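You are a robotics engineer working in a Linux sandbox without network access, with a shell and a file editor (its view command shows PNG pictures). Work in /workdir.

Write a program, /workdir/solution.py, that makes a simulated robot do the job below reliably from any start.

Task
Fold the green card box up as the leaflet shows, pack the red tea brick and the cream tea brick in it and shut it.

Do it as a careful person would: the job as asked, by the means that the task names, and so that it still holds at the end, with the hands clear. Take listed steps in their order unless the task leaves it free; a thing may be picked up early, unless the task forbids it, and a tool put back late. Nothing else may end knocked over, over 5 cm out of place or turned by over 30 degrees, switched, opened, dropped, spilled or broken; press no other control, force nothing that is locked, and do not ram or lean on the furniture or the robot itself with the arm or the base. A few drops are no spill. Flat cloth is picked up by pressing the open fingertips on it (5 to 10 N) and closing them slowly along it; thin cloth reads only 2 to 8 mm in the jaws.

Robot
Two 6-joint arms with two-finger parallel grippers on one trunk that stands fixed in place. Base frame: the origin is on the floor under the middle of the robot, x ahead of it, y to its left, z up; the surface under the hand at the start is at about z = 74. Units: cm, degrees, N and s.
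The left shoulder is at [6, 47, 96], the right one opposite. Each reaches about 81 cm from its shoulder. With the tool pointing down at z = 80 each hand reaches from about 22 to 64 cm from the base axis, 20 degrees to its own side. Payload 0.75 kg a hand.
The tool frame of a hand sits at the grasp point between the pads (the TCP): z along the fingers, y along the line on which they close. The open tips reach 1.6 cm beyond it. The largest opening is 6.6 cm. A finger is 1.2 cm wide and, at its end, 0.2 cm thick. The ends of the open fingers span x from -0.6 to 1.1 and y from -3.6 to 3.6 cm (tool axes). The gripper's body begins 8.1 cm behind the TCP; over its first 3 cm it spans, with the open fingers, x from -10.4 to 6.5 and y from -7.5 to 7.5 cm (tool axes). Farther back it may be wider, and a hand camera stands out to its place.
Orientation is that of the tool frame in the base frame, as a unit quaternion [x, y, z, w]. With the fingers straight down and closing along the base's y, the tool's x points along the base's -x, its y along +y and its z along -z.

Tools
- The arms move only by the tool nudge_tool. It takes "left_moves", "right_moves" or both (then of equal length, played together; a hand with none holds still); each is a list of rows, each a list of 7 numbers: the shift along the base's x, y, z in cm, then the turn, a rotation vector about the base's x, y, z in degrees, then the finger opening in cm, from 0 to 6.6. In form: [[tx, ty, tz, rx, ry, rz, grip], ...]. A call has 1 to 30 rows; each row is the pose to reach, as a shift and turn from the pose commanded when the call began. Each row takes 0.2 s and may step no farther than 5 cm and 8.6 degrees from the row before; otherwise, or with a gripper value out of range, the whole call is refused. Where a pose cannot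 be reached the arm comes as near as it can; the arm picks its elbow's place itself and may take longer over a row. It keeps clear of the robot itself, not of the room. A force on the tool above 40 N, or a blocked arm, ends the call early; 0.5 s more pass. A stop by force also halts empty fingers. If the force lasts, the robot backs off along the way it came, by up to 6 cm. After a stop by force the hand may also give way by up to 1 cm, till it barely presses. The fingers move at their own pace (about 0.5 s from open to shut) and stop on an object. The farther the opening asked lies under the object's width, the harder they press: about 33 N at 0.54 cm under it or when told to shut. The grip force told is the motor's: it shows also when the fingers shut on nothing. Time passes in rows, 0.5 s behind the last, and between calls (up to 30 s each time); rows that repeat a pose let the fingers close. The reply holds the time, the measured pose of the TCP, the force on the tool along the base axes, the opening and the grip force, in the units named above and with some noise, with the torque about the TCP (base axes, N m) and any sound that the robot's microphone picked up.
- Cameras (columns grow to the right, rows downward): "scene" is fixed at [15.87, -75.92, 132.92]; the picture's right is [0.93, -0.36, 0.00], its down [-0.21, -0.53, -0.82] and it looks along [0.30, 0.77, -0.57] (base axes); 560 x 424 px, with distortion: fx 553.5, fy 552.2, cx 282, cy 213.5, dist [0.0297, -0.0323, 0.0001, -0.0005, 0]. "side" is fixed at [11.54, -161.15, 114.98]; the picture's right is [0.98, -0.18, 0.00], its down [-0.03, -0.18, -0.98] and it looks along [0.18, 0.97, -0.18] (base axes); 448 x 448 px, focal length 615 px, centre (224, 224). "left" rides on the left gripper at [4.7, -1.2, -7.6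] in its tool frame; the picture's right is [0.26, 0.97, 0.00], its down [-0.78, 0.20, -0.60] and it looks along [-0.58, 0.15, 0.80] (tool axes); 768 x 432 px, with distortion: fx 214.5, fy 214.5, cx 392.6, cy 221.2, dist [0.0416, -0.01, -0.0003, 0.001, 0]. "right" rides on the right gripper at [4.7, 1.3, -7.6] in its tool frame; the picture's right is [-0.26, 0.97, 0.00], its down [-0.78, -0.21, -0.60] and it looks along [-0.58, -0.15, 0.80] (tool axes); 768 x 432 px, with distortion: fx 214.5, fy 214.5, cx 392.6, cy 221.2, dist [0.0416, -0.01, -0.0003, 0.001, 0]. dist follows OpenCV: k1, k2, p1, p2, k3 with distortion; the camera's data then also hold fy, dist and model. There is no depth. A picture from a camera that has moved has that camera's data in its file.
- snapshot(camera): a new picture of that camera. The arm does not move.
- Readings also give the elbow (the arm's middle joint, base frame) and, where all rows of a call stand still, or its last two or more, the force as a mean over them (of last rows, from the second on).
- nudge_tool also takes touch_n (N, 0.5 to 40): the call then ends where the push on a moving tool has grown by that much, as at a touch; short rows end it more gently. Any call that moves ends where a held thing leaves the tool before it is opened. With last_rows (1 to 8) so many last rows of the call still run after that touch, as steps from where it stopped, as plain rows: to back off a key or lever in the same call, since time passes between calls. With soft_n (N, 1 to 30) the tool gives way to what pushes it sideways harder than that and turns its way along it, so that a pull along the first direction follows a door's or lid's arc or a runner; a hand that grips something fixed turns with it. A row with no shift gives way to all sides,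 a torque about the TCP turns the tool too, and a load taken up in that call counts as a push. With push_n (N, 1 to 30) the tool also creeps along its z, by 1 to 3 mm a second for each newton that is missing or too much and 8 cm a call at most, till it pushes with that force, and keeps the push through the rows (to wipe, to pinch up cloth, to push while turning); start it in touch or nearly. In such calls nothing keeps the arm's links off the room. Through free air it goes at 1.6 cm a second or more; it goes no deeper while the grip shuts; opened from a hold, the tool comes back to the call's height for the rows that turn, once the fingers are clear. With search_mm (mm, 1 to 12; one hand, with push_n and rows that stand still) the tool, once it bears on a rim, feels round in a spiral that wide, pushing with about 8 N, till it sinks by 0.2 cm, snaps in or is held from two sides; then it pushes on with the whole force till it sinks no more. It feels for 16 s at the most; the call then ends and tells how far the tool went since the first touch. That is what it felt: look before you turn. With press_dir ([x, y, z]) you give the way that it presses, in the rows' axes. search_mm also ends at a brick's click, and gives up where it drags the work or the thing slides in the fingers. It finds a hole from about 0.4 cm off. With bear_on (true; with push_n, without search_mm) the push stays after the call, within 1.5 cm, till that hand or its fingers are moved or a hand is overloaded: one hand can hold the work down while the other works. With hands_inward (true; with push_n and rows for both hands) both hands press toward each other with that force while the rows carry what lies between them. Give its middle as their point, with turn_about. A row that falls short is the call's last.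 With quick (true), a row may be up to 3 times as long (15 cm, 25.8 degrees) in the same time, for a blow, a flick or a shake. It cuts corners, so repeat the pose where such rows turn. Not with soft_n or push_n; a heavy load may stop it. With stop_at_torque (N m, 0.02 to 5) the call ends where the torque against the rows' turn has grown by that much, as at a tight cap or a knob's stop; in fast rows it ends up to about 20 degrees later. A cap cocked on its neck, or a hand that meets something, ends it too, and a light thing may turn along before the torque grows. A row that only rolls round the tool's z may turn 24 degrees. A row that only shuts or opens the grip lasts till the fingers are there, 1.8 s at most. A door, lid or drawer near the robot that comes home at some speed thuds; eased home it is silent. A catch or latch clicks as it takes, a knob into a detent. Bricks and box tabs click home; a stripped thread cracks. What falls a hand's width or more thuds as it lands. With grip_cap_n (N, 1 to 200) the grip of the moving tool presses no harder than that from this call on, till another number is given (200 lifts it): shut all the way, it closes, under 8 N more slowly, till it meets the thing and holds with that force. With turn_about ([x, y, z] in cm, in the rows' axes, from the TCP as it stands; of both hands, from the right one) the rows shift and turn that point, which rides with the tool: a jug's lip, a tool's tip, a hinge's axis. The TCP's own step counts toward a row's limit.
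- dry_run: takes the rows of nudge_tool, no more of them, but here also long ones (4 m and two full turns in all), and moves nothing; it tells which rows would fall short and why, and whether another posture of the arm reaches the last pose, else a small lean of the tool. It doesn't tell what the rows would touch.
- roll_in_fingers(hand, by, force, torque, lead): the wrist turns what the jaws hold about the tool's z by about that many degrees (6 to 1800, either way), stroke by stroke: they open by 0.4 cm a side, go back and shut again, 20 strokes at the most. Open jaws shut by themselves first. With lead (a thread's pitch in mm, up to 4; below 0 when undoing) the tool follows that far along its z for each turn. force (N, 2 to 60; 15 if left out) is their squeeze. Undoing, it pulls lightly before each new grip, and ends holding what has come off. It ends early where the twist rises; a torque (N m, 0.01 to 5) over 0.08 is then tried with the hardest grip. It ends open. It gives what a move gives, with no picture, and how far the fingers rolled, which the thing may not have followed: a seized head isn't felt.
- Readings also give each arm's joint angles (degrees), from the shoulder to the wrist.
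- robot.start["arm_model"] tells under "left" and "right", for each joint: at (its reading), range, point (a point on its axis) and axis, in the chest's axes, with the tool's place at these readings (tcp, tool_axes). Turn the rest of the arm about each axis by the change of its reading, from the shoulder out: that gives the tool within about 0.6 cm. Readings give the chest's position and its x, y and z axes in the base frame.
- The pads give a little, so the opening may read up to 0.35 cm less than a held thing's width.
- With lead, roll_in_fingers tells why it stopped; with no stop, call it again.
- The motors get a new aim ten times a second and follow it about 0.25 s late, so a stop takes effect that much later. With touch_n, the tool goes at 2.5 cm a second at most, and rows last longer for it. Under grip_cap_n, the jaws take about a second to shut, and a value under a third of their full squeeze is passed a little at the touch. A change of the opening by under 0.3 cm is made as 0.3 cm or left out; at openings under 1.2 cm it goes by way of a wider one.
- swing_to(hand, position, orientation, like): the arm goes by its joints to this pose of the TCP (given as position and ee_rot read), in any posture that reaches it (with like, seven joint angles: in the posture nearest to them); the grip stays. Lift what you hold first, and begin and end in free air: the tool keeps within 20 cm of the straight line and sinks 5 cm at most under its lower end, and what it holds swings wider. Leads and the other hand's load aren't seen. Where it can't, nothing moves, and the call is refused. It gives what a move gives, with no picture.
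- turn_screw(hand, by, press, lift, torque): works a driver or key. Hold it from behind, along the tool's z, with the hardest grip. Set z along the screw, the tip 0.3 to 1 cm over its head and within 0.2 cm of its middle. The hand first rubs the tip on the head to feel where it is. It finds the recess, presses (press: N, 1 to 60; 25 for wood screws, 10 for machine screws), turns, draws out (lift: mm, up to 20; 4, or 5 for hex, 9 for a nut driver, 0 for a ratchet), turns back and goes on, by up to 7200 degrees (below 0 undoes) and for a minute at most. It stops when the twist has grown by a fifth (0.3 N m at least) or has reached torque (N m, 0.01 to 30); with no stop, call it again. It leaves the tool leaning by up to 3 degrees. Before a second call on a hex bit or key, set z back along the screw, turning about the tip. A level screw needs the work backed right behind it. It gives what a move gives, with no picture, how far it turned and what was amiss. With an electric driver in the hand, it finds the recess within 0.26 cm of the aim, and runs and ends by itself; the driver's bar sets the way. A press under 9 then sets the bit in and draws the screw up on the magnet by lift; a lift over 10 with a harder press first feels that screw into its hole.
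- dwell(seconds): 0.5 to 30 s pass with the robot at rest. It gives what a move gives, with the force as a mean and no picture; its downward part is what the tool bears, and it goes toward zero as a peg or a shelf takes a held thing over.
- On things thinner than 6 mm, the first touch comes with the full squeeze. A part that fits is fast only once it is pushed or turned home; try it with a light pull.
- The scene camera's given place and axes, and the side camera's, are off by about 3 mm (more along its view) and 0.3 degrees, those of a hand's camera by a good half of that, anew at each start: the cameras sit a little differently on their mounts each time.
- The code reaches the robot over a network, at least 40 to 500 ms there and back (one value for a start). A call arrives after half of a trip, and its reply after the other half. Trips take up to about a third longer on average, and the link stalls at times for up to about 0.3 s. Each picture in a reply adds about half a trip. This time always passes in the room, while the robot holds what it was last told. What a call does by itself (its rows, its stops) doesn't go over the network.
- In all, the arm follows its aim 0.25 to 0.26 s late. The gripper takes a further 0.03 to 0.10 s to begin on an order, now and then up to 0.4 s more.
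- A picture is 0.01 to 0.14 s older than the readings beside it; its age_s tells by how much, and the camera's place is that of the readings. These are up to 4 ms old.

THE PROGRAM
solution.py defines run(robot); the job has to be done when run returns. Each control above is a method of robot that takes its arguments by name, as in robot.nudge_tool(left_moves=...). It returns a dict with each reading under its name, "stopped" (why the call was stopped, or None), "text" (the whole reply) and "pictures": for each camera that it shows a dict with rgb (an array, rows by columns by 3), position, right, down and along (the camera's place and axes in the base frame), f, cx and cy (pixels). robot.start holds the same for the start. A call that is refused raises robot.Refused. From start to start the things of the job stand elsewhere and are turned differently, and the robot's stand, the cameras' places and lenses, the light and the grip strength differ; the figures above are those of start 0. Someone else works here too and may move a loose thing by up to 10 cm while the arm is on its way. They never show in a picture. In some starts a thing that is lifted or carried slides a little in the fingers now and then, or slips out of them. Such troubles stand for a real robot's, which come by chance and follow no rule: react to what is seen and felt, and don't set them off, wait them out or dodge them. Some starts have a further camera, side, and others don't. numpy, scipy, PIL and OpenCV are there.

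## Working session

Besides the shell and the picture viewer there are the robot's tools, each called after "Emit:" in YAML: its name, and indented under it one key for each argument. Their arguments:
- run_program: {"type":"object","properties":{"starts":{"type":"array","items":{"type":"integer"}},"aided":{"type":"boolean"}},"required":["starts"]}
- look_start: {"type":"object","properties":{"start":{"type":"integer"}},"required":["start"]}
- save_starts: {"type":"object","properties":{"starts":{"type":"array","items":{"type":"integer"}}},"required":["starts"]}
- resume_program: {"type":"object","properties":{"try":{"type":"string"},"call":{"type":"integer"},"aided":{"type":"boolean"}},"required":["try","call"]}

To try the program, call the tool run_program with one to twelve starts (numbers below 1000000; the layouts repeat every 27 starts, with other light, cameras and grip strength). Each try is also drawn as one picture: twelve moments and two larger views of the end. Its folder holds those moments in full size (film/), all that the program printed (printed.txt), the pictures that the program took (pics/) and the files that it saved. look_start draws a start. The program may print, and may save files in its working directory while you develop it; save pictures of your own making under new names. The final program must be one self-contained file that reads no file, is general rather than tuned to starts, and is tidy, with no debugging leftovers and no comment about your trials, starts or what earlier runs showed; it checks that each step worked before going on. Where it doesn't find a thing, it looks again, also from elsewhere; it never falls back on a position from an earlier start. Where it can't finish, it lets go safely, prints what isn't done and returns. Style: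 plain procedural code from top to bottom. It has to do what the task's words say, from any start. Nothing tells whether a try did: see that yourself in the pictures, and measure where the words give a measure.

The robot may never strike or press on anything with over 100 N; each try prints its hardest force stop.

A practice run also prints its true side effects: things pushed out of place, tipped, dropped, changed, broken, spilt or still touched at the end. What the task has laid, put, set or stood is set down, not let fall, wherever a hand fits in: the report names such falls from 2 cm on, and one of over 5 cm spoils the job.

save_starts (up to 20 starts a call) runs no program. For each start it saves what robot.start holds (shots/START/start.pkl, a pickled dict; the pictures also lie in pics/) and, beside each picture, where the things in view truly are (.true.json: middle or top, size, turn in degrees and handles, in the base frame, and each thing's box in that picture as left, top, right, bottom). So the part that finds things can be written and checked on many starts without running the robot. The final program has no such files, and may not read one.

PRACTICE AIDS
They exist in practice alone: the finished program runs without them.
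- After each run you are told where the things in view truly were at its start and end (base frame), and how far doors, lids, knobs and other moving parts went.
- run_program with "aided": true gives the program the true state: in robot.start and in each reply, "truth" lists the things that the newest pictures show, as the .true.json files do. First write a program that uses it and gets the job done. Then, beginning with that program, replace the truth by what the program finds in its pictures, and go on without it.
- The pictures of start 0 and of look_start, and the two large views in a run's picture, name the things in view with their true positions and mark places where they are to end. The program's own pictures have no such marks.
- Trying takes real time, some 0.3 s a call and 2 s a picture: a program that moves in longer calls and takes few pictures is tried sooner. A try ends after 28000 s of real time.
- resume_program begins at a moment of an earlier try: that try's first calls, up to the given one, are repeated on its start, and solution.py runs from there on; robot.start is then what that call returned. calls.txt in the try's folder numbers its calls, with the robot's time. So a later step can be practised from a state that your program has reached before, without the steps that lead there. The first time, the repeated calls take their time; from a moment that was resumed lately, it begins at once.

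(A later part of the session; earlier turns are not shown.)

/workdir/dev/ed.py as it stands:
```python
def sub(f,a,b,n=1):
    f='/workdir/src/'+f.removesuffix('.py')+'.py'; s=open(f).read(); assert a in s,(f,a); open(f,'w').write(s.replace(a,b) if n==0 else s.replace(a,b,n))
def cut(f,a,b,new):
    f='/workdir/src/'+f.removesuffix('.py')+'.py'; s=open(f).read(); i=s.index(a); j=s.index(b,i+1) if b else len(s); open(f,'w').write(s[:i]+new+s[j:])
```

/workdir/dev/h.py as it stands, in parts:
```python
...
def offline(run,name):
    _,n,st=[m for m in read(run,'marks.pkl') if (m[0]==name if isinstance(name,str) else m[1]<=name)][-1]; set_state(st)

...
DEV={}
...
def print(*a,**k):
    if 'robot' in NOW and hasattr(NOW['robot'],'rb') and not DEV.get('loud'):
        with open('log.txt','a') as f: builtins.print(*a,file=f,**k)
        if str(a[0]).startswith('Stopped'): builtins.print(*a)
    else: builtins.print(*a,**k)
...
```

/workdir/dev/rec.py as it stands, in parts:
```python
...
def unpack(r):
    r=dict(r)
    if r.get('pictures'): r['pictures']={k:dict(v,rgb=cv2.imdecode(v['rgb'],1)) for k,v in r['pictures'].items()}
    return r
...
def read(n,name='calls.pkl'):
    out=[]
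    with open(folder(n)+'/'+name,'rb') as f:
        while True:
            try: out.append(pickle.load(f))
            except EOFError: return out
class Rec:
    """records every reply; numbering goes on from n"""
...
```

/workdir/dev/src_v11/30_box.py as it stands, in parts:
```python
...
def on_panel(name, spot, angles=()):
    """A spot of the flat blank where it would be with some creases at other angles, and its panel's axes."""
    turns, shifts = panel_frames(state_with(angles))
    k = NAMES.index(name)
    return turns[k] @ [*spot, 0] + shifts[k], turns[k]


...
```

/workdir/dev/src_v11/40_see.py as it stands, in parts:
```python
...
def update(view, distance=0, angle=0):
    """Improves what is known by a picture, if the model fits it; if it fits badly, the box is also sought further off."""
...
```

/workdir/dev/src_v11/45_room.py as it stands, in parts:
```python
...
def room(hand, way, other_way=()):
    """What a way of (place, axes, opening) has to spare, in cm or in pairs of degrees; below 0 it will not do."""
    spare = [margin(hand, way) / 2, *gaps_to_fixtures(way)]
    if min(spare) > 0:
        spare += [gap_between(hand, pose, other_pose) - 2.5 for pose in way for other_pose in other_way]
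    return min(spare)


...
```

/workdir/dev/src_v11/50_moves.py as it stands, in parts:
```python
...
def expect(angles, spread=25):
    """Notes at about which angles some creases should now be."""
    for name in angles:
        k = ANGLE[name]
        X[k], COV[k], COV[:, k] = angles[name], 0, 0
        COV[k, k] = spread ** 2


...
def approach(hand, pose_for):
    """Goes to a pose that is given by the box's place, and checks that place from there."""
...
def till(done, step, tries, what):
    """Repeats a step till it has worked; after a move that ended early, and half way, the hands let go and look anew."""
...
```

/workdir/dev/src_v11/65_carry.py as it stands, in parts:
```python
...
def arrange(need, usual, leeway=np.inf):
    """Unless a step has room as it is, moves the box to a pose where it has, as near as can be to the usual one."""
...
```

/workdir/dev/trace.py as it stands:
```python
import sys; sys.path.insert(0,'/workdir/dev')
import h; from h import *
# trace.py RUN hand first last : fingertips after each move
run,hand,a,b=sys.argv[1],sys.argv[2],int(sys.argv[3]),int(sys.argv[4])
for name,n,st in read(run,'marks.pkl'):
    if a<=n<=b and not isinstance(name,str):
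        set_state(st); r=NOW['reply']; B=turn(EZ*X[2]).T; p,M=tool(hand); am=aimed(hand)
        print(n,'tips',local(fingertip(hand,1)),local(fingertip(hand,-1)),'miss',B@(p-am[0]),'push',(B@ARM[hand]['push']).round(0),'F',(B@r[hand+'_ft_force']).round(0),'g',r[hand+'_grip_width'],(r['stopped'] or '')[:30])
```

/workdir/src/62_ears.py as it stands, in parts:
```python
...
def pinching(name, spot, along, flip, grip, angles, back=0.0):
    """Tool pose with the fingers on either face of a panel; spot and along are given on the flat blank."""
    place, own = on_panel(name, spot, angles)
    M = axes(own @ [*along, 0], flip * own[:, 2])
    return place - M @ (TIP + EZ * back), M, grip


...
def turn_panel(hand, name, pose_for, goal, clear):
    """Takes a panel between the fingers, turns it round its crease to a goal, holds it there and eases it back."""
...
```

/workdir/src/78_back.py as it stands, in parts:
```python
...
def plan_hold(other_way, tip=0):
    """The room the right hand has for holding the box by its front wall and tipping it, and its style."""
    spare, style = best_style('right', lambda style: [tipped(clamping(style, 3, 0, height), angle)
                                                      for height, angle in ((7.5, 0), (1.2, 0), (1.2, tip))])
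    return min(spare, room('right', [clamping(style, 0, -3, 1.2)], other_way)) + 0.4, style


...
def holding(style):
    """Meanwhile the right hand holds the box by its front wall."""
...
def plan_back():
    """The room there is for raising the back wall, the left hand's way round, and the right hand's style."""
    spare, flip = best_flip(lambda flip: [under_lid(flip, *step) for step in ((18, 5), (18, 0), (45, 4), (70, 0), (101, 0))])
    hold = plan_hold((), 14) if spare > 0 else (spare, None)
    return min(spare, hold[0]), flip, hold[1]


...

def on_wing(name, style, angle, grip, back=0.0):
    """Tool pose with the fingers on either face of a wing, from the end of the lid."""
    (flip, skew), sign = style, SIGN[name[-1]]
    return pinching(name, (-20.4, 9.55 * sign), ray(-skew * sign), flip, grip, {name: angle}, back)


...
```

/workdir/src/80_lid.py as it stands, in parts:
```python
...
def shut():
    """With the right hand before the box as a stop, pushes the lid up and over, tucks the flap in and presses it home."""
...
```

```bash
cd /workdir && cat > dev/t15.py <<'E'
import sys; sys.path.insert(0,'/workdir/dev')
import h; from h import *
offline('96_185',556)
X[ANGLE['back']]=45; X[ANGLE['lid']]=0; X[ANGLE['flap']]=0
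def rm(name,al,a0,goal,lift,frm=100):
    s=SIGN[name[-1]]
    P=lambda flip,a,g=0,b=0: pinching(name,(-21,9.8*s),ray(-al*s),flip,g,{name:a,'back':45+lift*max(a-frm,0)},b)
    return max(room('left',[P(flip,a0,2.4,9)]+[P(flip,a) for a in np.linspace(a0,goal,10)]) for flip in (1,-1))
for pose in [(41,3,-85),(44,3,-85),(38,3,-85),(41,0,-90),(42,3,-92),(44,5,-70),(46,8,-60),(44,3,-100),(40,6,-85)]:
    X[:3]=pose
    for name in ('wing+','wing-'):
        print(pose,name,' | '.join(' '.join(f"{rm(name,al,a0,160,lift):5.1f}" for lift in (-0.3,0,0.5)) for al,a0 in ((20,0),(28,0),(20,79),(28,79),(34,79))))
E
python3 dev/t15.py
```

```text
(41, 3, -85) wing+  -2.3  -2.3   9.7 |  -4.9  -4.9   5.9 |   5.0   3.8  15.4 |   3.1  -1.6  16.0 |  -0.1 -13.0  15.6
(41, 3, -85) wing-  -2.3  -2.3 -14.9 | -11.8 -11.8 -11.8 |   5.1   9.5   9.5 |   5.5  10.3  10.3 |   5.6  10.6  10.6
(44, 3, -85) wing+  -4.3  -4.3   7.3 | -37.4 -13.0  -0.2 |   5.0   4.9  15.4 |   4.4  -0.7  14.3 |   0.4  -4.4  13.0
(44, 3, -85) wing-  -0.7  -0.7 -14.4 | -134.4 -126.9 -115.3 |   5.1  10.8  10.8 |   5.5  11.7  11.6 |   5.6  11.4   8.9
(38, 3, -85) wing+  -0.7  -0.7   9.7 |  -2.7  -2.7   9.0 |   5.0   2.8  14.1 |   2.0  -2.6  15.7 |  -2.1  -4.1  14.9
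(38, 3, -85) wing-  -6.8  -6.8 -15.5 |  -6.3  -6.3  -6.3 |   5.1   8.1   8.1 |   5.5   8.5   8.5 |   5.6   8.7   8.7
(41, 0, -90) wing+  -5.0  -5.0   6.3 | -36.5 -11.3  -4.0 |   5.0   5.3  14.8 |   4.7  -0.3  13.5 |   0.7  -4.3  12.2
(41, 0, -90) wing-  -0.2  -0.2 -14.1 | -134.0 -126.6 -115.2 |   5.1  10.9  10.9 |   5.5  11.3  10.9 |   5.6  11.4   8.0
(42, 3, -92) wing+  -5.3  -5.3   3.2 | -34.0 -13.6  -4.0 |   5.0   7.9  14.3 |   5.4   2.4  13.2 |   3.2  -1.6  12.0
(42, 3, -92) wing-   2.7   2.7 -11.4 |  -2.4  -2.4 -11.6 |   5.1  11.9  12.1 |   5.5  11.7  11.7 |   5.6  11.4   8.6
(44, 5, -70) wing+  -1.0  -2.3   9.7 |  -7.5  -2.6   9.0 |   2.4  -2.3  12.3 |  -7.5  -2.6  15.5 | -13.5   1.4  14.9
(44, 5, -70) wing-  -1.0  -1.0  -1.0 |  -0.6  -0.6  -0.6 |   5.1   6.3   6.3 |   5.5   9.5   9.5 |   5.6  10.0  10.0
(46, 8, -60) wing+  -6.3  -6.2   9.7 | -12.4   1.0   9.0 |  -6.3  -6.2  10.3 | -12.4   0.5  14.2 |  -4.6   4.8  16.2
(46, 8, -60) wing-  -0.4  -0.4  -0.4 |  -1.3  -1.3  -1.3 |   5.1   5.4   5.4 |   5.5   9.4   9.4 |   5.6   9.8   9.8
(44, 3, -100) wing+ -22.1  -8.3  -6.1 | -26.4 -10.5  -6.5 |   5.0   8.3   8.3 |   4.5   4.5   4.5 |  -4.0  -4.0  -4.0
(44, 3, -100) wing-   5.0   8.4  -7.4 |   3.0   3.0  -8.0 |   5.1  11.9  11.5 |   5.5  11.2   7.5 |   5.6   9.0   2.4
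(40, 6, -85) wing+  -0.5  -0.5   9.7 |  -2.8  -2.8   7.6 |   5.0   4.9  14.6 |   4.0  -0.8  15.3 |   0.3  -4.6  15.6
(40, 6, -85) wing-  -1.5  -1.5 -13.4 | -14.7 -14.7 -14.7 |   5.1   9.1   9.1 |   5.5   9.7   9.7 |   5.6  10.1  10.1
```

```bash
cd /workdir && sed -n 95,319p src/40_see.py
```

```text
    seen[seen] = view['hidden'][pixels[seen, 1].astype(int), pixels[seen, 0].astype(int)] == 0
    return pixels, seen


def edges_in_view(view, state, panels):
    """Where the green of some panels should end in a picture: panel, pixel, normal, and its change with each unknown."""
    camera, frames = camera_pose(view, state), panel_frames(state)
    points = outline_points(state)
    pixels, seen = in_sight(view, camera, points)
    behind = camera[0] + (points - camera[0]) * (camera[0][2] - TABLE) / np.maximum(camera[0][2] - points[:, 2:], 0.1)
    index = np.flatnonzero(seen & panels[EDGE_PANEL] & (on_table(behind) > 0.5))
    panel, points, pixels = EDGE_PANEL[index], points[index], pixels[index]
    rays, course = points - camera[0], np.einsum('nij,nj->ni', frames[0][panel], EDGE_RUN[index])
    gradient = (project(view, camera, points[:, None] + 0.01 * np.eye(3)) - pixels[:, None]) / 0.01
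    normal = np.einsum('ni,nij->nj', course, gradient)[:, ::-1] * [-1, 1]
    normal /= np.linalg.norm(normal, axis=1, keepdims=True) + 1e-9
    pull = np.einsum('nij,nj->ni', gradient, normal)
    pixel_aside = pull / (pull ** 2).sum(1, keepdims=True)
    far, green = (part.reshape(2, -1) for part in
                  cast(frames, camera[0], np.vstack([rays - 0.3 * pixel_aside, rays + 0.3 * pixel_aside])))
    way = green[0].astype(int) - green[1]
    seen = (way != 0) & (far.max(0) > 0.985)
    wide = 1.5 * (way[:, None] * pixel_aside)[seen]
    green = cast(frames, camera[0], np.vstack([rays[seen] - wide, rays[seen] + wide]))[1].reshape(2, -1)
    seen[seen] = green[0] & ~green[1]
    moves = -camera[2]
    moves[3:5, :2] = np.eye(2)
    moves[:, 2] = np.r_[EZ, np.cross(frames[1][0], EZ)] * RAD
    for name, own, place in list(zip(NAMES, *frames))[1:]:
        axis = own @ [*PANELS[name][2], 0]
        moves[:, ANGLE[name]] = np.r_[axis, np.cross(place + own @ [*PANELS[name][1], 0], axis)] * RAD
    pull = (pull * way[:, None])[seen]
    change = np.hstack([np.cross(points[seen], pull), pull]) @ moves
    change[:, 3:17] *= MOVED_BY[panel[seen]]
    return panel[seen], pixels[seen], (normal * way[:, None])[seen], change


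def find_edges(view, pixels, normal, reach):
    """How far along each normal the green ends, and whether it does so within reach."""
    step = 0.5 if reach.max() < 12 else 1.0
    k = round(1.5 / step)
    along = np.arange(-reach.max() - 2.5, reach.max() + 2.6, step)
    line = (pixels[:, None] + along[None, :, None] * normal[:, None]).astype('f4')
    green = cv2.remap(view['green'], line[..., 0], line[..., 1], cv2.INTER_LINEAR, borderMode=cv2.BORDER_REPLICATE)
    hidden = cv2.remap(view['hidden'], line[..., 0], line[..., 1], cv2.INTER_NEAREST, borderValue=1) > 0
    fall, along = green[:, :-2 * k] - green[:, 2 * k:], along[k:-k]
    fall[hidden[:, :-2 * k] | hidden[:, 2 * k:]] = 0
    peak = (fall >= np.roll(fall, 1, 1)) & (fall > np.roll(fall, -1, 1)) & (fall > 0.05) & (green[:, :-2 * k] > 0.075)
    score = np.where(peak & (np.abs(along) <= reach[:, None]), np.minimum(fall, 0.125), 0)
    score *= np.exp(-0.7 * (along / reach[:, None]) ** 2)
    best, rows = np.clip(score.argmax(1), 1, len(along) - 2), np.arange(len(pixels))
    a, b, c = fall[rows, best - 1], fall[rows, best], fall[rows, best + 1]
    return along[best] + step * np.clip(0.5 * (a - c) / np.minimum(a - 2 * b + c, -1e-6), -0.5, 0.5), score[rows, best] > 0


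def robust_step(change, offset, found, spread, weight, moved):
    """The step that explains the offsets best, heeding stray ones little, and how much is known after it."""
    step = np.zeros(len(weight))
    for _ in range(4):
        trust = found / (1 + ((offset - change @ step) / spread) ** 2) ** 2 / (2 * spread) ** 2
        info = change.T @ (trust[:, None] * change) + weight
        step = np.linalg.solve(info, change.T @ (trust * offset) - weight @ moved)
    return step, info


def fit(view, guess, panels, doubts):
    """Fits some panels' edges to a picture, seeking them as widely as the doubts ask.

    Gives the state, its covariance, and for each panel how many edge points were met and how many sought."""
    prior = np.r_[X, np.zeros(6)]
    cov = np.diag(np.r_[np.zeros(len(X)), [0.03] * 3, [0.08] * 3] ** 2)
    cov[:len(X), :len(X)] = COV
    weight = np.linalg.inv(cov)
    state, info = np.r_[guess, np.zeros(6)], weight
    for share in (1, 0.6, 0.35, 0.2, 0.1, 0, 0):
        panel, pixels, normal, change = edges_in_view(view, state, panels)
        if len(panel) < 10:
            return guess, COV, np.zeros(len(NAMES)), np.ones(len(NAMES))
        known = change[:, :len(X)]
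        reach = np.clip(2.2 * share * np.sqrt(((known @ doubts) * known).sum(1)), 3, 50)
        offset, found = find_edges(view, pixels, normal, reach)
        step, info = robust_step(change, offset, found, np.maximum(reach / 4, 0.6), weight, state - prior)
        state = state + step
    met = found & (np.abs(offset - change @ step) < 1.2)
    return (state[:len(X)], np.linalg.inv(info)[:len(X), :len(X)],
            np.bincount(panel[met], minlength=len(NAMES)), np.bincount(panel, minlength=len(NAMES)))


def scan(view, state, k, others):
    """The angle of the k-th crease that fits a picture best, while some other creases are in doubt too."""
    spread = np.sqrt(np.diag(COV)[3:17])
    angles = np.arange(max(X[3 + k] - 3 * spread[k], 0), min(X[3 + k] + 3 * spread[k], 125), 2.5)
    state, scores = state.copy(), []
    for angle in angles:
        state[3 + k] = angle
        _, pixels, normal, change = edges_in_view(view, state, MOVED_BY[:, k])
        reach = np.minimum(2.5 + np.abs(change[:, 3 + k]) + np.abs(change[:, 3:17]) @ (spread * others), 30)
        offset, found = find_edges(view, pixels, normal, reach) if len(pixels) else (0, 0)
        scores.append(np.sum(found * (1.5 - (offset / reach) ** 2) - 0.5) - 2 * ((angle - X[3 + k]) / spread[k]) ** 2)
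    return angles[np.argmax(scores)] if scores else X[3 + k]


def match(view, guess, doubts):
    """Fits the panels whose place is known well, and then finds the others, from the base outward."""
    loose = np.diag(COV)[3:17] > 6 ** 2
    scale = np.ones(len(X))
    scale[3:17][loose] = 5 / np.sqrt(np.diag(doubts)[3:17][loose])
    doubts = doubts * scale * scale[:, None]
    result = fit(view, guess, ~MOVED_BY[:, loose].any(1), doubts)
    if loose.any():
        state = result[0].copy()
        for k in np.flatnonzero(loose):
            loose[k] = False
            state[3 + k] = scan(view, state, k, loose)
        result = fit(view, state, np.ones(len(NAMES), bool), doubts * 0.5)
    return result


def merit(result):
    return 1.5 * result[2].sum() - 0.5 * result[3].sum()


def accept(result):
    """Takes a fit over as what is known, if enough of its edges were met."""
    good = result[2].sum() > max(0.55 * result[3].sum(), 25)
    if good:
        X[:], COV[:] = result[0], (result[1] + result[1].T) / 2
        NOW['unmet'] = [name for name, met, sought in zip(NAMES, *result[2:]) if name != 'base' and met < 0.35 * sought - 4]
    NOW['fit'] = result[2], result[3]  # dev
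    return good


def update(view, distance=0, angle=0):
    """Improves what is known by a picture, if the model fits it; if it fits badly, the box is also sought further off."""
    chance, spread, results = np.random.default_rng(0), np.linalg.cholesky(COV), []
    for k in range(8):
        guess = X + (spread @ chance.normal(size=len(X)) if k else 0)
        guess[3:17] = X[3:17]
        results.append(match(view, guess, COV))
        if results[-1][2].sum() > 0.8 * results[-1][3].sum():
            return accept(max(results, key=merit))
    return accept(max(results + (seek_box(view, distance, angle) if distance else []), key=merit))


def sight_fingertips(view):
    """Learns how a hand's camera sits on its mount from the outline of the open fingertips in a picture."""
    hand, mount = view['name'], MOUNT[view['name']]
    dark = dict(green=0.5 - cv2.GaussianBlur(view['rgb'].mean(2).astype('f4'), (0, 0), 0.7) / 510, hidden=0 * view['hidden'])
    p, M = chain(hand, view['joints'][hand] + X[OFFSET[hand]])[:2]
    f = np.linspace(0.2, 0.8, 6)[:, None, None]
    corners = np.array([(FINGERTIP + EY * view['opening'] / 2) * [1, side, 1] for side in (1, -1)])
    points = p + np.vstack([ends[:-1] * (1 - f) + ends[1:] * f for ends in corners]).reshape(-1, 3) @ M.T
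    course = np.vstack([np.diff(ends, axis=0) * side + 0 * f for ends, side in zip(corners, (1, -1))]).reshape(-1, 3) @ M.T
    state, weight = X.copy(), np.linalg.inv(COV)
    for reach in (12, 7, 4, 3):
        camera = camera_pose(view, state)
        pixels = project(view, camera, points)
        gradient = (project(view, camera, points[:, None] + 0.01 * np.eye(3)) - pixels[:, None]) / 0.01
        normal = np.einsum('ni,nij->nj', course, gradient)[:, ::-1] * [-1, 1]
        normal /= np.linalg.norm(normal, axis=1, keepdims=True)
        pull, change = np.einsum('nij,nj->ni', gradient, normal), np.zeros((len(points), len(X)))
        change[:, mount] = -np.hstack([np.cross(points, pull), pull]) @ camera[2][:, mount]
        offset, found = find_edges(dark, pixels, normal, np.full(len(points), float(reach)))
        step, info = robust_step(change, offset, found, reach / 4, weight, state - X)
        state = state + step
    if (found & (np.abs(offset - change @ step) < 1)).mean() > 0.7:
        X[:], COV[:] = state, np.linalg.inv((info + info.T) / 2)


def doubt(index, by):
    """Allows for a change in part of the state."""
    index = np.arange(len(X))[index]
    COV[index, index] += np.square(by)


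# ---------------------------------------------------------------- finding things on the table

CELL = 0.5


def level_cells(middle, half, height, cell=CELL):
    steps = np.arange(-half, half + cell / 2, cell)
    x, y = np.meshgrid(middle[0] + steps, middle[1] + steps)
    return np.stack([x, y, np.full_like(x, height)], -1)


def from_above(view, image, cells):
    """A picture laid onto level cells, and which of these it shows."""
    pixels, seen = in_sight(view, camera_pose(view, X), cells.reshape(-1, 3))
    pixels = pixels.reshape(*cells.shape[:2], 2).astype('f4')
    return cv2.remap(image, pixels[..., 0], pixels[..., 1], cv2.INTER_LINEAR), seen.reshape(cells.shape[:2])


def matches(image, cells, pattern, angles):
    """For each angle the best fit of a pattern, turned about its middle, to an image on cells: score, x, y, angle."""
    half, rows = len(pattern) // 2, []
    for angle in angles:
        turned = cv2.warpAffine(pattern, cv2.getRotationMatrix2D((half, half), -float(angle), 1), pattern.shape)
        _, score, _, (column, row) = cv2.minMaxLoc(cv2.matchTemplate(image, turned, cv2.TM_CCORR))
        rows.append([score, *cells[row + half, column + half, :2], angle])
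    return np.array(rows)


def seek_box(view, distance, angle):
    """Fits of the box to a picture where its outline is found, up to some distance and angle from where it should be."""
    eye, near, wide = camera_pose(view, X)[0], level_cells(X, 32, TABLE), level_cells(X, 32 + distance, TABLE)
    shape = np.isfinite(cast(panel_frames(X), eye, near.reshape(-1, 3) - eye)[0]).reshape(near.shape[:2]).astype('f4')
    green, seen = from_above(view, np.clip((view['green'] - 0.13) / 0.06, -1, 1) * (view['rgb'].max(2) > 45), wide)
    found = matches((green * seen).astype('f4'), wide, shape - cv2.GaussianBlur(shape, (0, 0), 3),
                    np.arange(-angle, angle, 3))
    peaks = found[found[:, 0] >= maximum_filter1d(found[:, 0], 9)]
    before, results = (X.copy(), COV.copy()), []
    COV[:3], COV[:, :3] = 0, 0
    doubt(slice(0, 3), (1.5, 1.5, 3))
    for _, x, y, change in peaks[np.argsort(-peaks[:, 0])][:3]:
        X[:3] = x, y, wrap(before[0][2] + change)
        results.append(match(view, X, COV))
    X[:], COV[:] = before
    return results


def find_box(views):
    """Seeks the box all over the table."""
    if not any(accept(max(seek_box(view, 25, 180), key=merit)) for view in views):
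        raise GiveUp('the box is not to be seen')
```

```bash
cd /workdir && python3 - <<'E'
import sys; sys.path.insert(0,'dev')
from ed import *
cut('78_back','def on_wing',None,'''def on_lid_edge(name, style, angle, grip, back=0.0):
    """Tool pose with the fingers on either face of a wing or the flap.

    They keep the lid taut, and late in the turn they take it up or down, which gives the arm room.
    """
    (flip, skew, rise), sign = style, SIGN.get(name[-1])
    spot, along, late = ((-21, 9.8 * sign), ray(-skew * sign), 100) if sign else ((-25.5, 0), ray(skew), 70)
    angles = {name: angle, 'back': X[ANGLE['back']] + rise * max(angle - late, 0)}
    p, M, _ = pinching(name, spot, along, flip, grip, angles, back)
    return p - on_panel('lid', (0, 0), angles)[1][:, 0] * min(angle - X[ANGLE[name]], 60) / 150, M, grip


def next_turn(name):
    """How far a wing or the flap is to be turned next, and the skews of the fingers and rises of the lid that suit."""
    if name == 'flap':
        return 112 + 6 * NOW['bends'], ((0, -0.45), (15, -0.45))
    if X[ANGLE[name]] < 62:
        return 125, ((10, 0), (0, 0), (18, 0))
    return 160, ((30 + 4 * min(NOW['bends'], 2), 0.5), (34, 0))


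def plan_edge(name):
    """The room there is for the next turn of a wing or the flap, and the styles of the left and the right hand."""
    (goal, ways), rest, plans = next_turn(name), X[ANGLE[name]], []
    for k, style in enumerate((flip, *way) for way in ways for flip in (1, -1)):
        way = [on_lid_edge(name, style, rest, 2.4, 9)] + [on_lid_edge(name, style, angle, 0)
                                                          for angle in np.linspace(rest, goal, 8)]
        plans.append((min(room('left', way), 2) - 0.05 * k, style, way[-1:]))
    spare, style, way = max(plans, key=lambda plan: plan[0])
    hold = plan_hold(way) if spare > 0 else (spare, None)
    return min(spare, hold[0]), style, hold[1]


def work_edge(name):
    """The right hand holds the box while the left turns a wing or the flap in."""
    arrange(lambda: plan_edge(name)[0], WING_POSE)
    (_, style, hold), goal = plan_edge(name), next_turn(name)[0]
    print('edge', name, goal, round(_, 1), style)  # dev
    with holding(hold):
        approach('left', lambda: on_lid_edge(name, style, X[ANGLE[name]], 2.4, 9))
        NOW['bends'] += goal != 125
        expect({'flap': X[ANGLE['flap']]}, 10)
        turn_panel('left', name, functools.partial(on_lid_edge, name, style), goal, 9)


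def fold_lid_edges():
    """Folds the wings and the flap in; the flap is to stay springy, since that is what holds the lid shut."""
    for name, enough in (('wing+', 90), ('wing-', 90), ('flap', 57)):
        NOW['bends'] = 0
        till(lambda: X[ANGLE[name]] >= enough - NOW['bends'], lambda: work_edge(name), 8, f'the {name} is not in')
''')
sub('40_see',"    angles = np.arange(max(X[3 + k] - 3 * spread[k], 0), min(X[3 + k] + 3 * spread[k], 125), 2.5)","    lowest = -35 if NAMES[k + 1] == 'flap' else 0\n    angles = np.arange(max(X[3 + k] - 3 * spread[k], lowest), min(X[3 + k] + 3 * spread[k], 125), 2.5)")
E
cat > dev/t16.py <<'E'
import sys; sys.path.insert(0,'/workdir/dev')
import h; from h import *
offline('96_185',556)
X[ANGLE['back']]=45; X[ANGLE['lid']]=0; X[ANGLE['flap']]=0; NOW['bends']=0
for pose in [(41,3,-85),(44,3,-85),(43,0,-85),(44,-1,-85),(42,0,-80),(44,3,-75),(44,3,-95),(42,5,-100),(40,0,-90),(42,3,-90),(42,5,-90),(40,5,-85),(44,5,-70),(46,8,-68),(40,7,-55),(44,8,-60)]:
    X[:3]=pose; out=[]
    for name,a0 in (('wing+',0),('wing+',73),('wing-',0),('wing-',73),('flap',-10)):
        X[ANGLE['flap']]=0; X[ANGLE['wing+']]=X[ANGLE['wing-']]=91 if name=='flap' else 0; X[ANGLE[name]]=a0
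        r=plan_edge(name); out.append(f"{r[0]:4.1f}{r[1]}".replace(' ',''))
    print(pose,*out,'back %.1f'%plan_back()[0])
E
python3 dev/t16.py
```

```text
(41, 3, -85) 1.9(-1,10,0) 1.9(1,30,0.5) 1.9(-1,10,0) 1.9(1,30,0.5) 1.7(-1,0,-0.45) back 1.9
(44, 3, -85) 1.9(-1,10,0) 1.9(1,30,0.5) 1.9(-1,10,0) 1.9(1,30,0.5) 1.7(-1,0,-0.45) back 1.9
(43, 0, -85) 1.9(-1,10,0) 1.9(1,30,0.5) 1.9(-1,10,0) 1.9(1,30,0.5) 1.7(-1,0,-0.45) back 1.9
(44, -1, -85) 1.9(-1,10,0) 1.9(1,30,0.5) 1.9(-1,10,0) 1.9(1,30,0.5) 1.7(-1,0,-0.45) back 1.9
(42, 0, -80) 1.9(-1,10,0) 1.9(1,30,0.5) 1.9(-1,0,0) 1.9(1,30,0.5) 1.7(-1,0,-0.45) back 1.9
(44, 3, -75) 1.7(-1,10,0) 1.7(1,30,0.5) 1.7(-1,0,0) 1.7(1,30,0.5) 1.7(-1,0,-0.45) back 1.7
(44, 3, -95) 1.9(-1,10,0) 1.9(1,30,0.5) 1.9(-1,10,0) 1.9(1,30,0.5) 1.7(-1,0,-0.45) back 1.9
(42, 5, -100) 1.9(-1,10,0) 1.9(1,30,0.5) 1.9(-1,10,0) 1.9(1,30,0.5) 1.7(-1,0,-0.45) back 1.9
(40, 0, -90) 1.9(-1,10,0) 1.9(1,30,0.5) 1.9(-1,10,0) 1.9(1,30,0.5) 1.7(-1,0,-0.45) back 1.9
(42, 3, -90) 1.9(-1,10,0) 1.9(1,30,0.5) 1.9(-1,10,0) 1.9(1,30,0.5) 1.7(-1,0,-0.45) back 1.9
(42, 5, -90) 1.9(-1,10,0) 1.9(1,30,0.5) 1.9(-1,10,0) 1.9(1,30,0.5) 1.7(-1,0,-0.45) back 1.9
(40, 5, -85) 1.9(-1,10,0) 1.9(1,30,0.5) 1.9(-1,10,0) 1.9(1,30,0.5) 1.7(-1,0,-0.45) back 1.9
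(44, 5, -70) 1.7(-1,10,0) 1.7(1,30,0.5) 1.7(-1,0,0) 1.7(1,30,0.5) 1.7(-1,0,-0.45) back 1.7
(46, 8, -68) 1.4(-1,10,0) 1.4(1,30,0.5) 1.4(-1,0,0) 1.4(1,30,0.5) 1.4(-1,0,-0.45) back 1.4
(40, 7, -55) 1.7(-1,0,0) 1.7(1,30,0.5) -0.7(1,18,0) 1.7(1,30,0.5) -4.1(-1,0,-0.45) back -6.4
(44, 8, -60) 1.4(-1,10,0) 1.4(1,30,0.5) -0.7(1,18,0) 1.4(1,30,0.5) 1.4(-1,0,-0.45) back -1.6
```

Emit:
resume_program:
  try: "096_start185"
  call: 427
  aided: true

```text
start 185: the program ran to its end; ended at 1212 s after 131 calls; force stops 0; side effects: none; picture: runs/098_start185/film.png
truly, at the start (base frame, cm): green card box middle [47.3, 8.8, 74.1], turned 8.0 degrees; tea brick middle [47.0, -35.0, 74.8], turned 3.0 degrees; green card box inside top [47.3, 9.0, 74.3], turned 8.0 degrees; tea brick middle [45.0, -24.3, 74.8], turned 150.0 degrees; green card box left side middle [37.7, 7.4, 74.1], turned to 0.0 degrees (shut 90.0, open 0.0); green card box left front ear middle [39.0, -1.6, 74.1], turned to -0.0 degrees (shut 90.0, open 0.0); green card box left back ear middle [36.4, 16.2, 74.1], turned to 0.0 degrees (shut 90.0, open 0.0); green card box inner wall middle [49.3, -4.8, 74.1], turned to 0.0 degrees (shut 90.0, open 0.0); green card box left lid wing middle [36.1, 25.0, 74.1], turned to 0.0 degrees (shut 90.0, open 0.0); green card box wall top middle [48.9, -2.4, 74.1], turned to -0.0 degrees (shut 90.0, open 0.0); green card box front wall middle [48.6, -0.1, 74.1], turned to -0.0 degrees (shut 90.0, open 0.0); green card box back wall middle [46.0, 17.7, 74.1], turned to -0.0 degrees (shut 90.0, open 0.0); green card box lid middle [44.8, 26.0, 74.1], turned to 0.0 degrees (shut 90.0, open 0.0); green card box right side middle [56.9,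 10.2, 74.1], turned to 0.0 degrees (shut 90.0, open 0.0); green card box right front ear middle [58.2, 1.2, 74.1], turned to -0.0 degrees (shut 90.0, open 0.0); green card box right back ear middle [55.6, 19.0, 74.1], turned to 0.0 degrees (shut 90.0, open 0.0)
truly, at the end (base frame, cm): green card box middle [41.4, -0.3, 74.1], turned 3.0 degrees; tea brick middle [47.0, -35.0, 74.8], turned 3.0 degrees; green card box inside top [41.4, -0.1, 74.3], turned 3.0 degrees; tea brick middle [45.0, -24.3, 74.8], turned 150.0 degrees; green card box lid flap middle [40.4, 19.6, 86.2], turned to 64.1 degrees (shut 90.0, open 0.0); green card box left lid wing middle [33.5, 13.8, 82.0], turned to 88.8 degrees (shut 90.0, open 0.0); green card box lid middle [40.7, 14.9, 80.7], turned to -0.7 degrees (shut 90.0, open 0.0); green card box right lid wing middle [47.9, 14.5, 82.0], turned to 89.1 degrees (shut 90.0, open 0.0); green card box wall top middle [41.8, -6.9, 78.3], turned to 84.4 degrees (shut 90.0, open 0.0); green card box left back ear middle [35.7, 6.1, 76.2], turned to 87.4 degrees (shut 90.0, open 0.0); green card box back wall middle [41.0, 8.2, 75.4], turned to 38.6 degrees (shut 90.0, open 0.0); green card box front wall middle [41.8, -7.2, 76.2], turned to 89.3 degrees (shut 90.0, open 0.0); green card box inner wall middle [41.7, -6.5, 76.3], turned to 94.6 degrees (shut 90.0, open 0.0); green card box right back ear middle [46.4, 6.7, 76.2], turned to 87.4 degrees (shut 90.0, open 0.0); green card box right front ear middle [46.9, -6.6, 76.3], turned to 89.5 degrees (shut 90.0, open 0.0); green card box left side middle [33.7, -0.7, 76.2], turned to 88.7 degrees (shut 90.0, open 0.0)
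truly, parts that move: green card box left side turns from 90 (shut) to 0 (open) degrees: 0 at the start, 0 to 88.7 on the way, 88.7 at the end; green card box left front ear turns from 90 (shut) to 0 (open) degrees: -0 at the start, -0 to 90 on the way, 89.5 at the end; green card box left back ear turns from 90 (shut) to 0 (open) degrees: 0 at the start, 0 to 87.6 on the way, 87.4 at the end; green card box inner wall turns from 90 (shut) to 0 (open) degrees: 0 at the start, 0 to 99.1 on the way, 94.6 at the end; green card box left lid wing turns from 90 (shut) to 0 (open) degrees: 0 at the start, -0.1 to 149.2 on the way, 88.8 at the end; green card box wall top turns from 90 (shut) to 0 (open) degrees: -0 at the start, -0 to 84.9 on the way, 84.4 at the end; green card box front wall turns from 90 (shut) to 0 (open) degrees: -0 at the start, -0 to 90.6 on the way, 89.3 at the end; green card box back wall turns from 90 (shut) to 0 (open) degrees: -0 at the start, -0 to 69.2 on the way, 38.6 at the end
== mark fold the wings and the flap in call 427
edge wing+ 125 1.9 (-1, 10, 0)
#434 l 77/106 d(-0.2,-0.1,0.3) at(40.6,2.4,-84) front=90 top=82 inner=99 back=46[49] s+=89 fe+=90 be+=88 s-=89 be-=87
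#440 roll wing+ got 0.19->0.22 want 125 miss [0.14 0.02 0.02] is 123 tilt 3
#447 l 118/173 unmet flap unk flap back=43[49] w+=73[85] fe-=90
#449 l 141/196 unmet w+ back=43 flap=-1
#451 l 155/178 w+=73
edge wing+ 160 1.9 (1, 30, 0.5)
#460 l 145/189
#466 roll wing+ got 0.19->0.48 want 160 miss [-1.06  0.93 -0.27] is 146 tilt 3
#473 l 121/154 inner=96 flap=-1[-7] w+=87
edge wing+ 160 1.9 (1, 34, 0.5)
#482 l 159/194 at(40.7,1.4,-84)
#488 roll wing+ got 0.19->0.38 want 160 miss [-0.94  0.72 -0.17] is 149 tilt 3
#495 l 118/154
edge wing- 125 1.9 (-1, 10, 0)
#501 l 259/313 d(0.6,-1.1,0.3) at(41.5,-0.1,-85) flap=-1
#508 roll wing- got 0.22->0.22 want 125 miss [ 0.02 -0.67 -0.04] is 122 tilt 3
#515 l 136/183 unk flap d(-0.1,-0.3,0.3) at(41.1,0.6,-85) flap=-8[-2] w-=72
#517 l 162/196 back=41 flap=-8[-17]
edge wing- 160 1.9 (1, 30, 0.5)
#523 l 251/335 at(41.4,-0.2,-86) top=84 flap=-8[-11]
#529 roll wing- got 0.19->0.35 want 160 miss [-0.04 -0.47  0.03] is 149
#536 l 203/252 d(-0.1,0.2,0.6) flap=-8 w-=89
edge flap 112 1.9 (-1, 0, -0.45)
#542 l 226/279 d(-0.0,-0.6,0.4)
#549 roll flap got 0.19->0.19 want 112 miss [-0.4  -0.03  0.26] is 109
#556 l 129/155 d(-0.3,0.1,0.4) flap=64
```

```bash
cd /workdir && ls runs/098_start185/pics | grep png | tr '\n' ' '; python3 dev/trace.py 98_185 left 461 468;  python3 dev/trace.py 98_185 left 524 530; python3 - <<'E'
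import sys; sys.path.insert(0,'/workdir/dev')
import cv2,numpy as np
from rec import *
c=read('98_185'); ims=[]
for n in (460,466,488,529):
    r=unpack(c[n][2]); im=list(r['pictures'].values())[0]['rgb'][:,:,::-1]
    ims.append(cv2.resize(np.ascontiguousarray(im[60:360,190:590]),None,fx=1.6,fy=1.6,interpolation=cv2.INTER_CUBIC))
cv2.imwrite('v.png',np.vstack([np.hstack(ims[:2]),np.hstack(ims[2:])]))
E
```

```text
478_left.png 485_left.png 491_left.png 498_left.png 501_left.png 503_left.png 512_left.png 518_left.png 526_left.png 535_left.png 541_left.png 549_left.png 555_left.png 562_left.png 570_left.png 572_left.png 578_left.png 584_left.png 592_left.png 598_left.png 605_left.png 612_left.png 461 tips [-17.4    7.58  17.42] [-17.8    9.8   16.99] miss [-0.15  0.04 -0.19] push [0. 0. 0.] F [0. 1. 2.] g 2.3 
462 tips [-17.29   7.54  17.44] [-17.69   9.76  17.02] miss [-0.05 -0.01 -0.17] push [0. 0. 0.] F [-0.  2.  2.] g 2.3 
463 tips [-15.38   6.8   11.81] [-15.78   9.02  11.37] miss [-0.05  0.05  0.03] push [0. 0. 0.] F [-0.  1.  1.] g 2.3 
464 tips [-15.55   7.84  11.5 ] [-15.58   8.03  11.46] miss [-0.03  0.07 -0.08] push [0. 0. 0.] F [1. 0. 3.] g 0.19 
465 tips [-11.64   5.59  13.9 ] [-11.22   5.77  14.03] miss [-1.06  0.93 -0.27] push [0. 0. 0.] F [-6. -1. -1.] g 0.48 
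468 tips [-15.72   6.85  11.57] [-15.71   7.04  11.59] miss [-0.12  0.03 -0.12] push [0. 0. 0.] F [-4. -5.  1.] g 0.19 
524 tips [-18.19  -7.87  16.79] [-18.69 -10.15  16.22] miss [-0.14  0.05 -0.31] push [0. 0. 0.] F [-4. -2. -1.] g 2.4 
525 tips [-17.98  -7.93  17.16] [-18.47 -10.2   16.55] miss [ 0.05 -0.02  0.03] push [0. 0. 0.] F [-3. -2. -0.] g 2.4 
526 tips [-15.85  -6.84  11.54] [-16.34  -9.11  10.94] miss [-0.02  0.07  0.12] push [0. 0. 0.] F [-3. -2.  1.] g 2.4 
527 tips [-15.99  -7.89  11.32] [-16.03  -8.07  11.27] miss [0.06 0.05 0.17] push [0. 0. 0.] F [-3. -2.  2.] g 0.19 
528 tips [-11.2   -5.16  14.05] [-10.89  -5.29  14.16] miss [-0.04 -0.47  0.03] push [0. 0. 0.] F [-6. -8. -0.] g 0.35 
```

View /workdir/v.png

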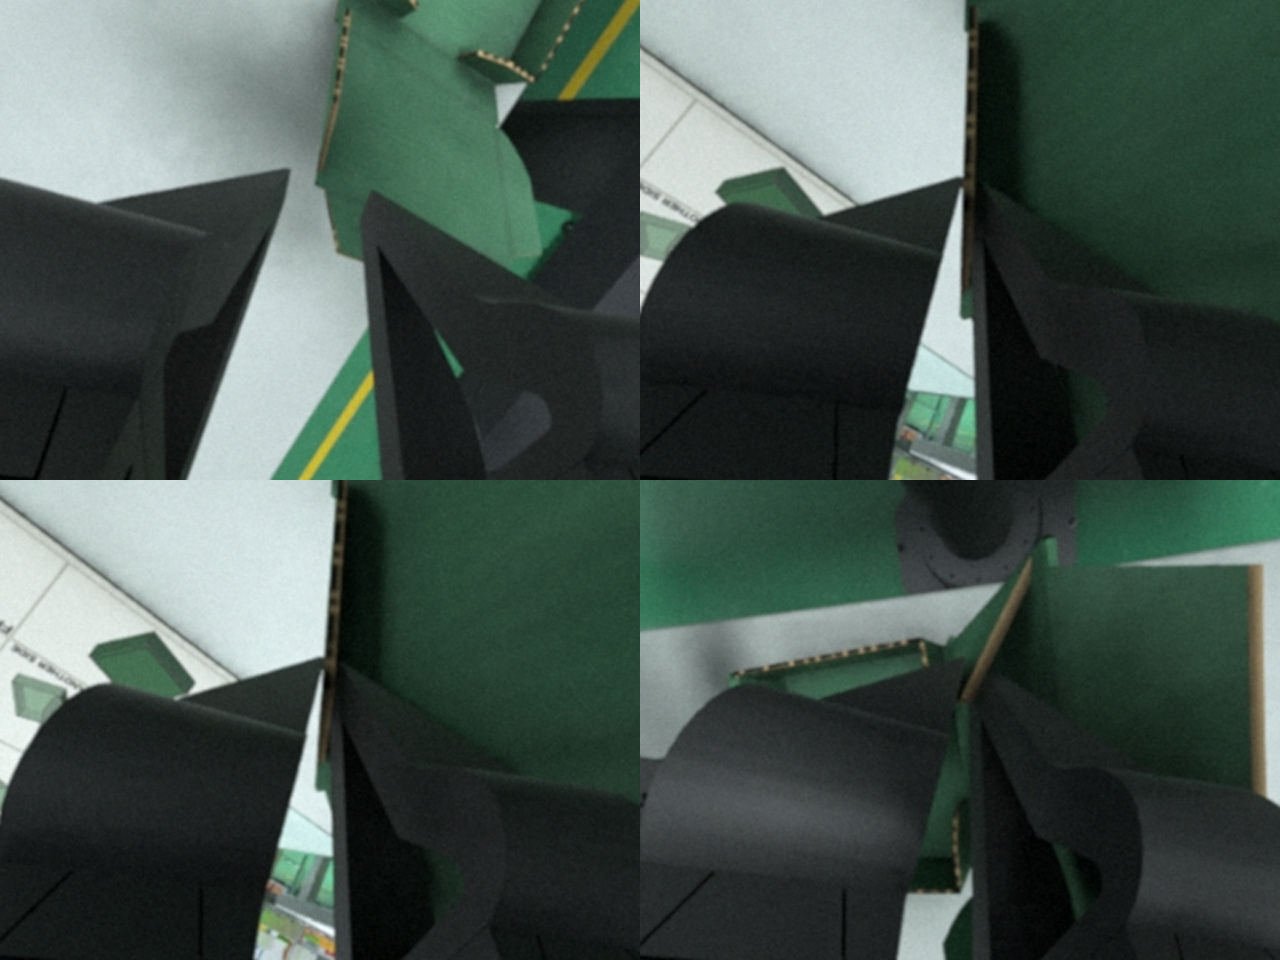

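```bash
cd /workdir && python3 - <<'E'
import sys; sys.path.insert(0,'dev')
from ed import *
sub('78_back',"return 160, ((30 + 4 * min(NOW['bends'], 2), 0.5), (34, 0))","return 163, ((44 if name == 'wing+' else 52, 0.5),)")
E
cat > solution.py <<'E'
import sys; sys.path.insert(0,'/workdir/dev')
import h
def run(robot):
    h.DEV.update(resume=('98_185',451), first='wings', last='shut', loud=True)
    h.run(h.Rec(robot))
E
python3 dev/t16.py | cut -c1-140 | head -8
```

```text
(41, 3, -85) 1.9(-1,10,0) 1.9(1,44,0.5) 1.9(-1,10,0) 0.0(1,52,0.5) 1.7(-1,0,-0.45) back 1.9
(44, 3, -85) 1.9(-1,10,0) 0.4(1,44,0.5) 1.9(-1,10,0) -6.6(1,52,0.5) 1.7(-1,0,-0.45) back 1.9
(43, 0, -85) 1.9(-1,10,0) -4.0(1,44,0.5) 1.9(-1,10,0) -6.2(1,52,0.5) 1.7(-1,0,-0.45) back 1.9
(44, -1, -85) 1.9(-1,10,0) -4.0(1,44,0.5) 1.9(-1,10,0) -6.1(1,52,0.5) 1.7(-1,0,-0.45) back 1.9
(42, 0, -80) 1.9(-1,10,0) 1.9(1,44,0.5) 1.9(-1,0,0) -0.8(1,52,0.5) 1.7(-1,0,-0.45) back 1.9
(44, 3, -75) 1.7(-1,10,0) 1.7(1,44,0.5) 1.7(-1,0,0) 1.7(1,52,0.5) 1.7(-1,0,-0.45) back 1.7
(44, 3, -95) 1.9(-1,10,0) -4.0(1,44,0.5) 1.9(-1,10,0) -9.0(1,52,0.5) 1.7(-1,0,-0.45) back 1.9
(42, 5, -100) 1.9(-1,10,0) -4.0(1,44,0.5) 1.9(-1,10,0) -10.2(1,52,0.5) 1.7(-1,0,-0.45) back 1.9
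```

```bash
cd /workdir && python3 - <<'E'
import sys; sys.path.insert(0,'dev')
from ed import *
sub('78_back',"return 163, ((44 if name == 'wing+' else 52, 0.5),)","return 163, [(44 if name == 'wing+' else 52, rise) for rise in (0, 0.25, 0.5)]")
E
python3 dev/t16.py | cut -c1-140
```

```text
(41, 3, -85) 1.9(-1,10,0) 1.9(-1,44,0) 1.9(-1,10,0) 1.9(1,52,0) 1.7(-1,0,-0.45) back 1.9
(44, 3, -85) 1.9(-1,10,0) 0.3(1,44,0.25) 1.9(-1,10,0) 1.9(1,52,0) 1.7(-1,0,-0.45) back 1.9
(43, 0, -85) 1.9(-1,10,0) -4.1(-1,44,0) 1.9(-1,10,0) 1.9(1,52,0) 1.7(-1,0,-0.45) back 1.9
(44, -1, -85) 1.9(-1,10,0) -4.1(-1,44,0) 1.9(-1,10,0) 1.9(1,52,0) 1.7(-1,0,-0.45) back 1.9
(42, 0, -80) 1.9(-1,10,0) 1.9(-1,44,0) 1.9(-1,0,0) 1.9(1,52,0) 1.7(-1,0,-0.45) back 1.9
(44, 3, -75) 1.7(-1,10,0) 1.7(-1,44,0) 1.7(-1,0,0) 1.7(1,52,0) 1.7(-1,0,-0.45) back 1.7
(44, 3, -95) 1.9(-1,10,0) -4.1(1,44,0.25) 1.9(-1,10,0) 1.9(1,52,0) 1.7(-1,0,-0.45) back 1.9
(42, 5, -100) 1.9(-1,10,0) -4.0(1,44,0) 1.9(-1,10,0) 1.9(1,52,0) 1.7(-1,0,-0.45) back 1.9
(40, 0, -90) 1.9(-1,10,0) 1.2(1,44,0.25) 1.9(-1,10,0) 1.9(1,52,0) 1.7(-1,0,-0.45) back 1.9
(42, 3, -90) 1.9(-1,10,0) -1.1(1,44,0.25) 1.9(-1,10,0) 1.9(1,52,0) 1.7(-1,0,-0.45) back 1.9
(42, 5, -90) 1.9(-1,10,0) 1.9(1,44,0.25) 1.9(-1,10,0) 1.9(1,52,0) 1.7(-1,0,-0.45) back 1.9
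(40, 5, -85) 1.9(-1,10,0) 1.9(1,44,0.25) 1.9(-1,10,0) 1.9(1,52,0) 1.7(-1,0,-0.45) back 1.9
(44, 5, -70) 1.7(-1,10,0) 1.7(-1,44,0) 1.7(-1,0,0) 1.7(1,52,0) 1.7(-1,0,-0.45) back 1.7
(46, 8, -68) 1.4(-1,10,0) 1.4(-1,44,0) 1.4(-1,0,0) 1.4(1,52,0) 1.4(-1,0,-0.45) back 1.4
(40, 7, -55) 1.7(-1,0,0) 1.7(-1,44,0) -0.7(1,18,0) 1.7(1,52,0) -4.1(-1,0,-0.45) back -6.4
(44, 8, -60) 1.4(-1,10,0) 1.4(-1,44,0) -0.7(1,18,0) 1.4(1,52,0) 1.4(-1,0,-0.45) back -1.6
```

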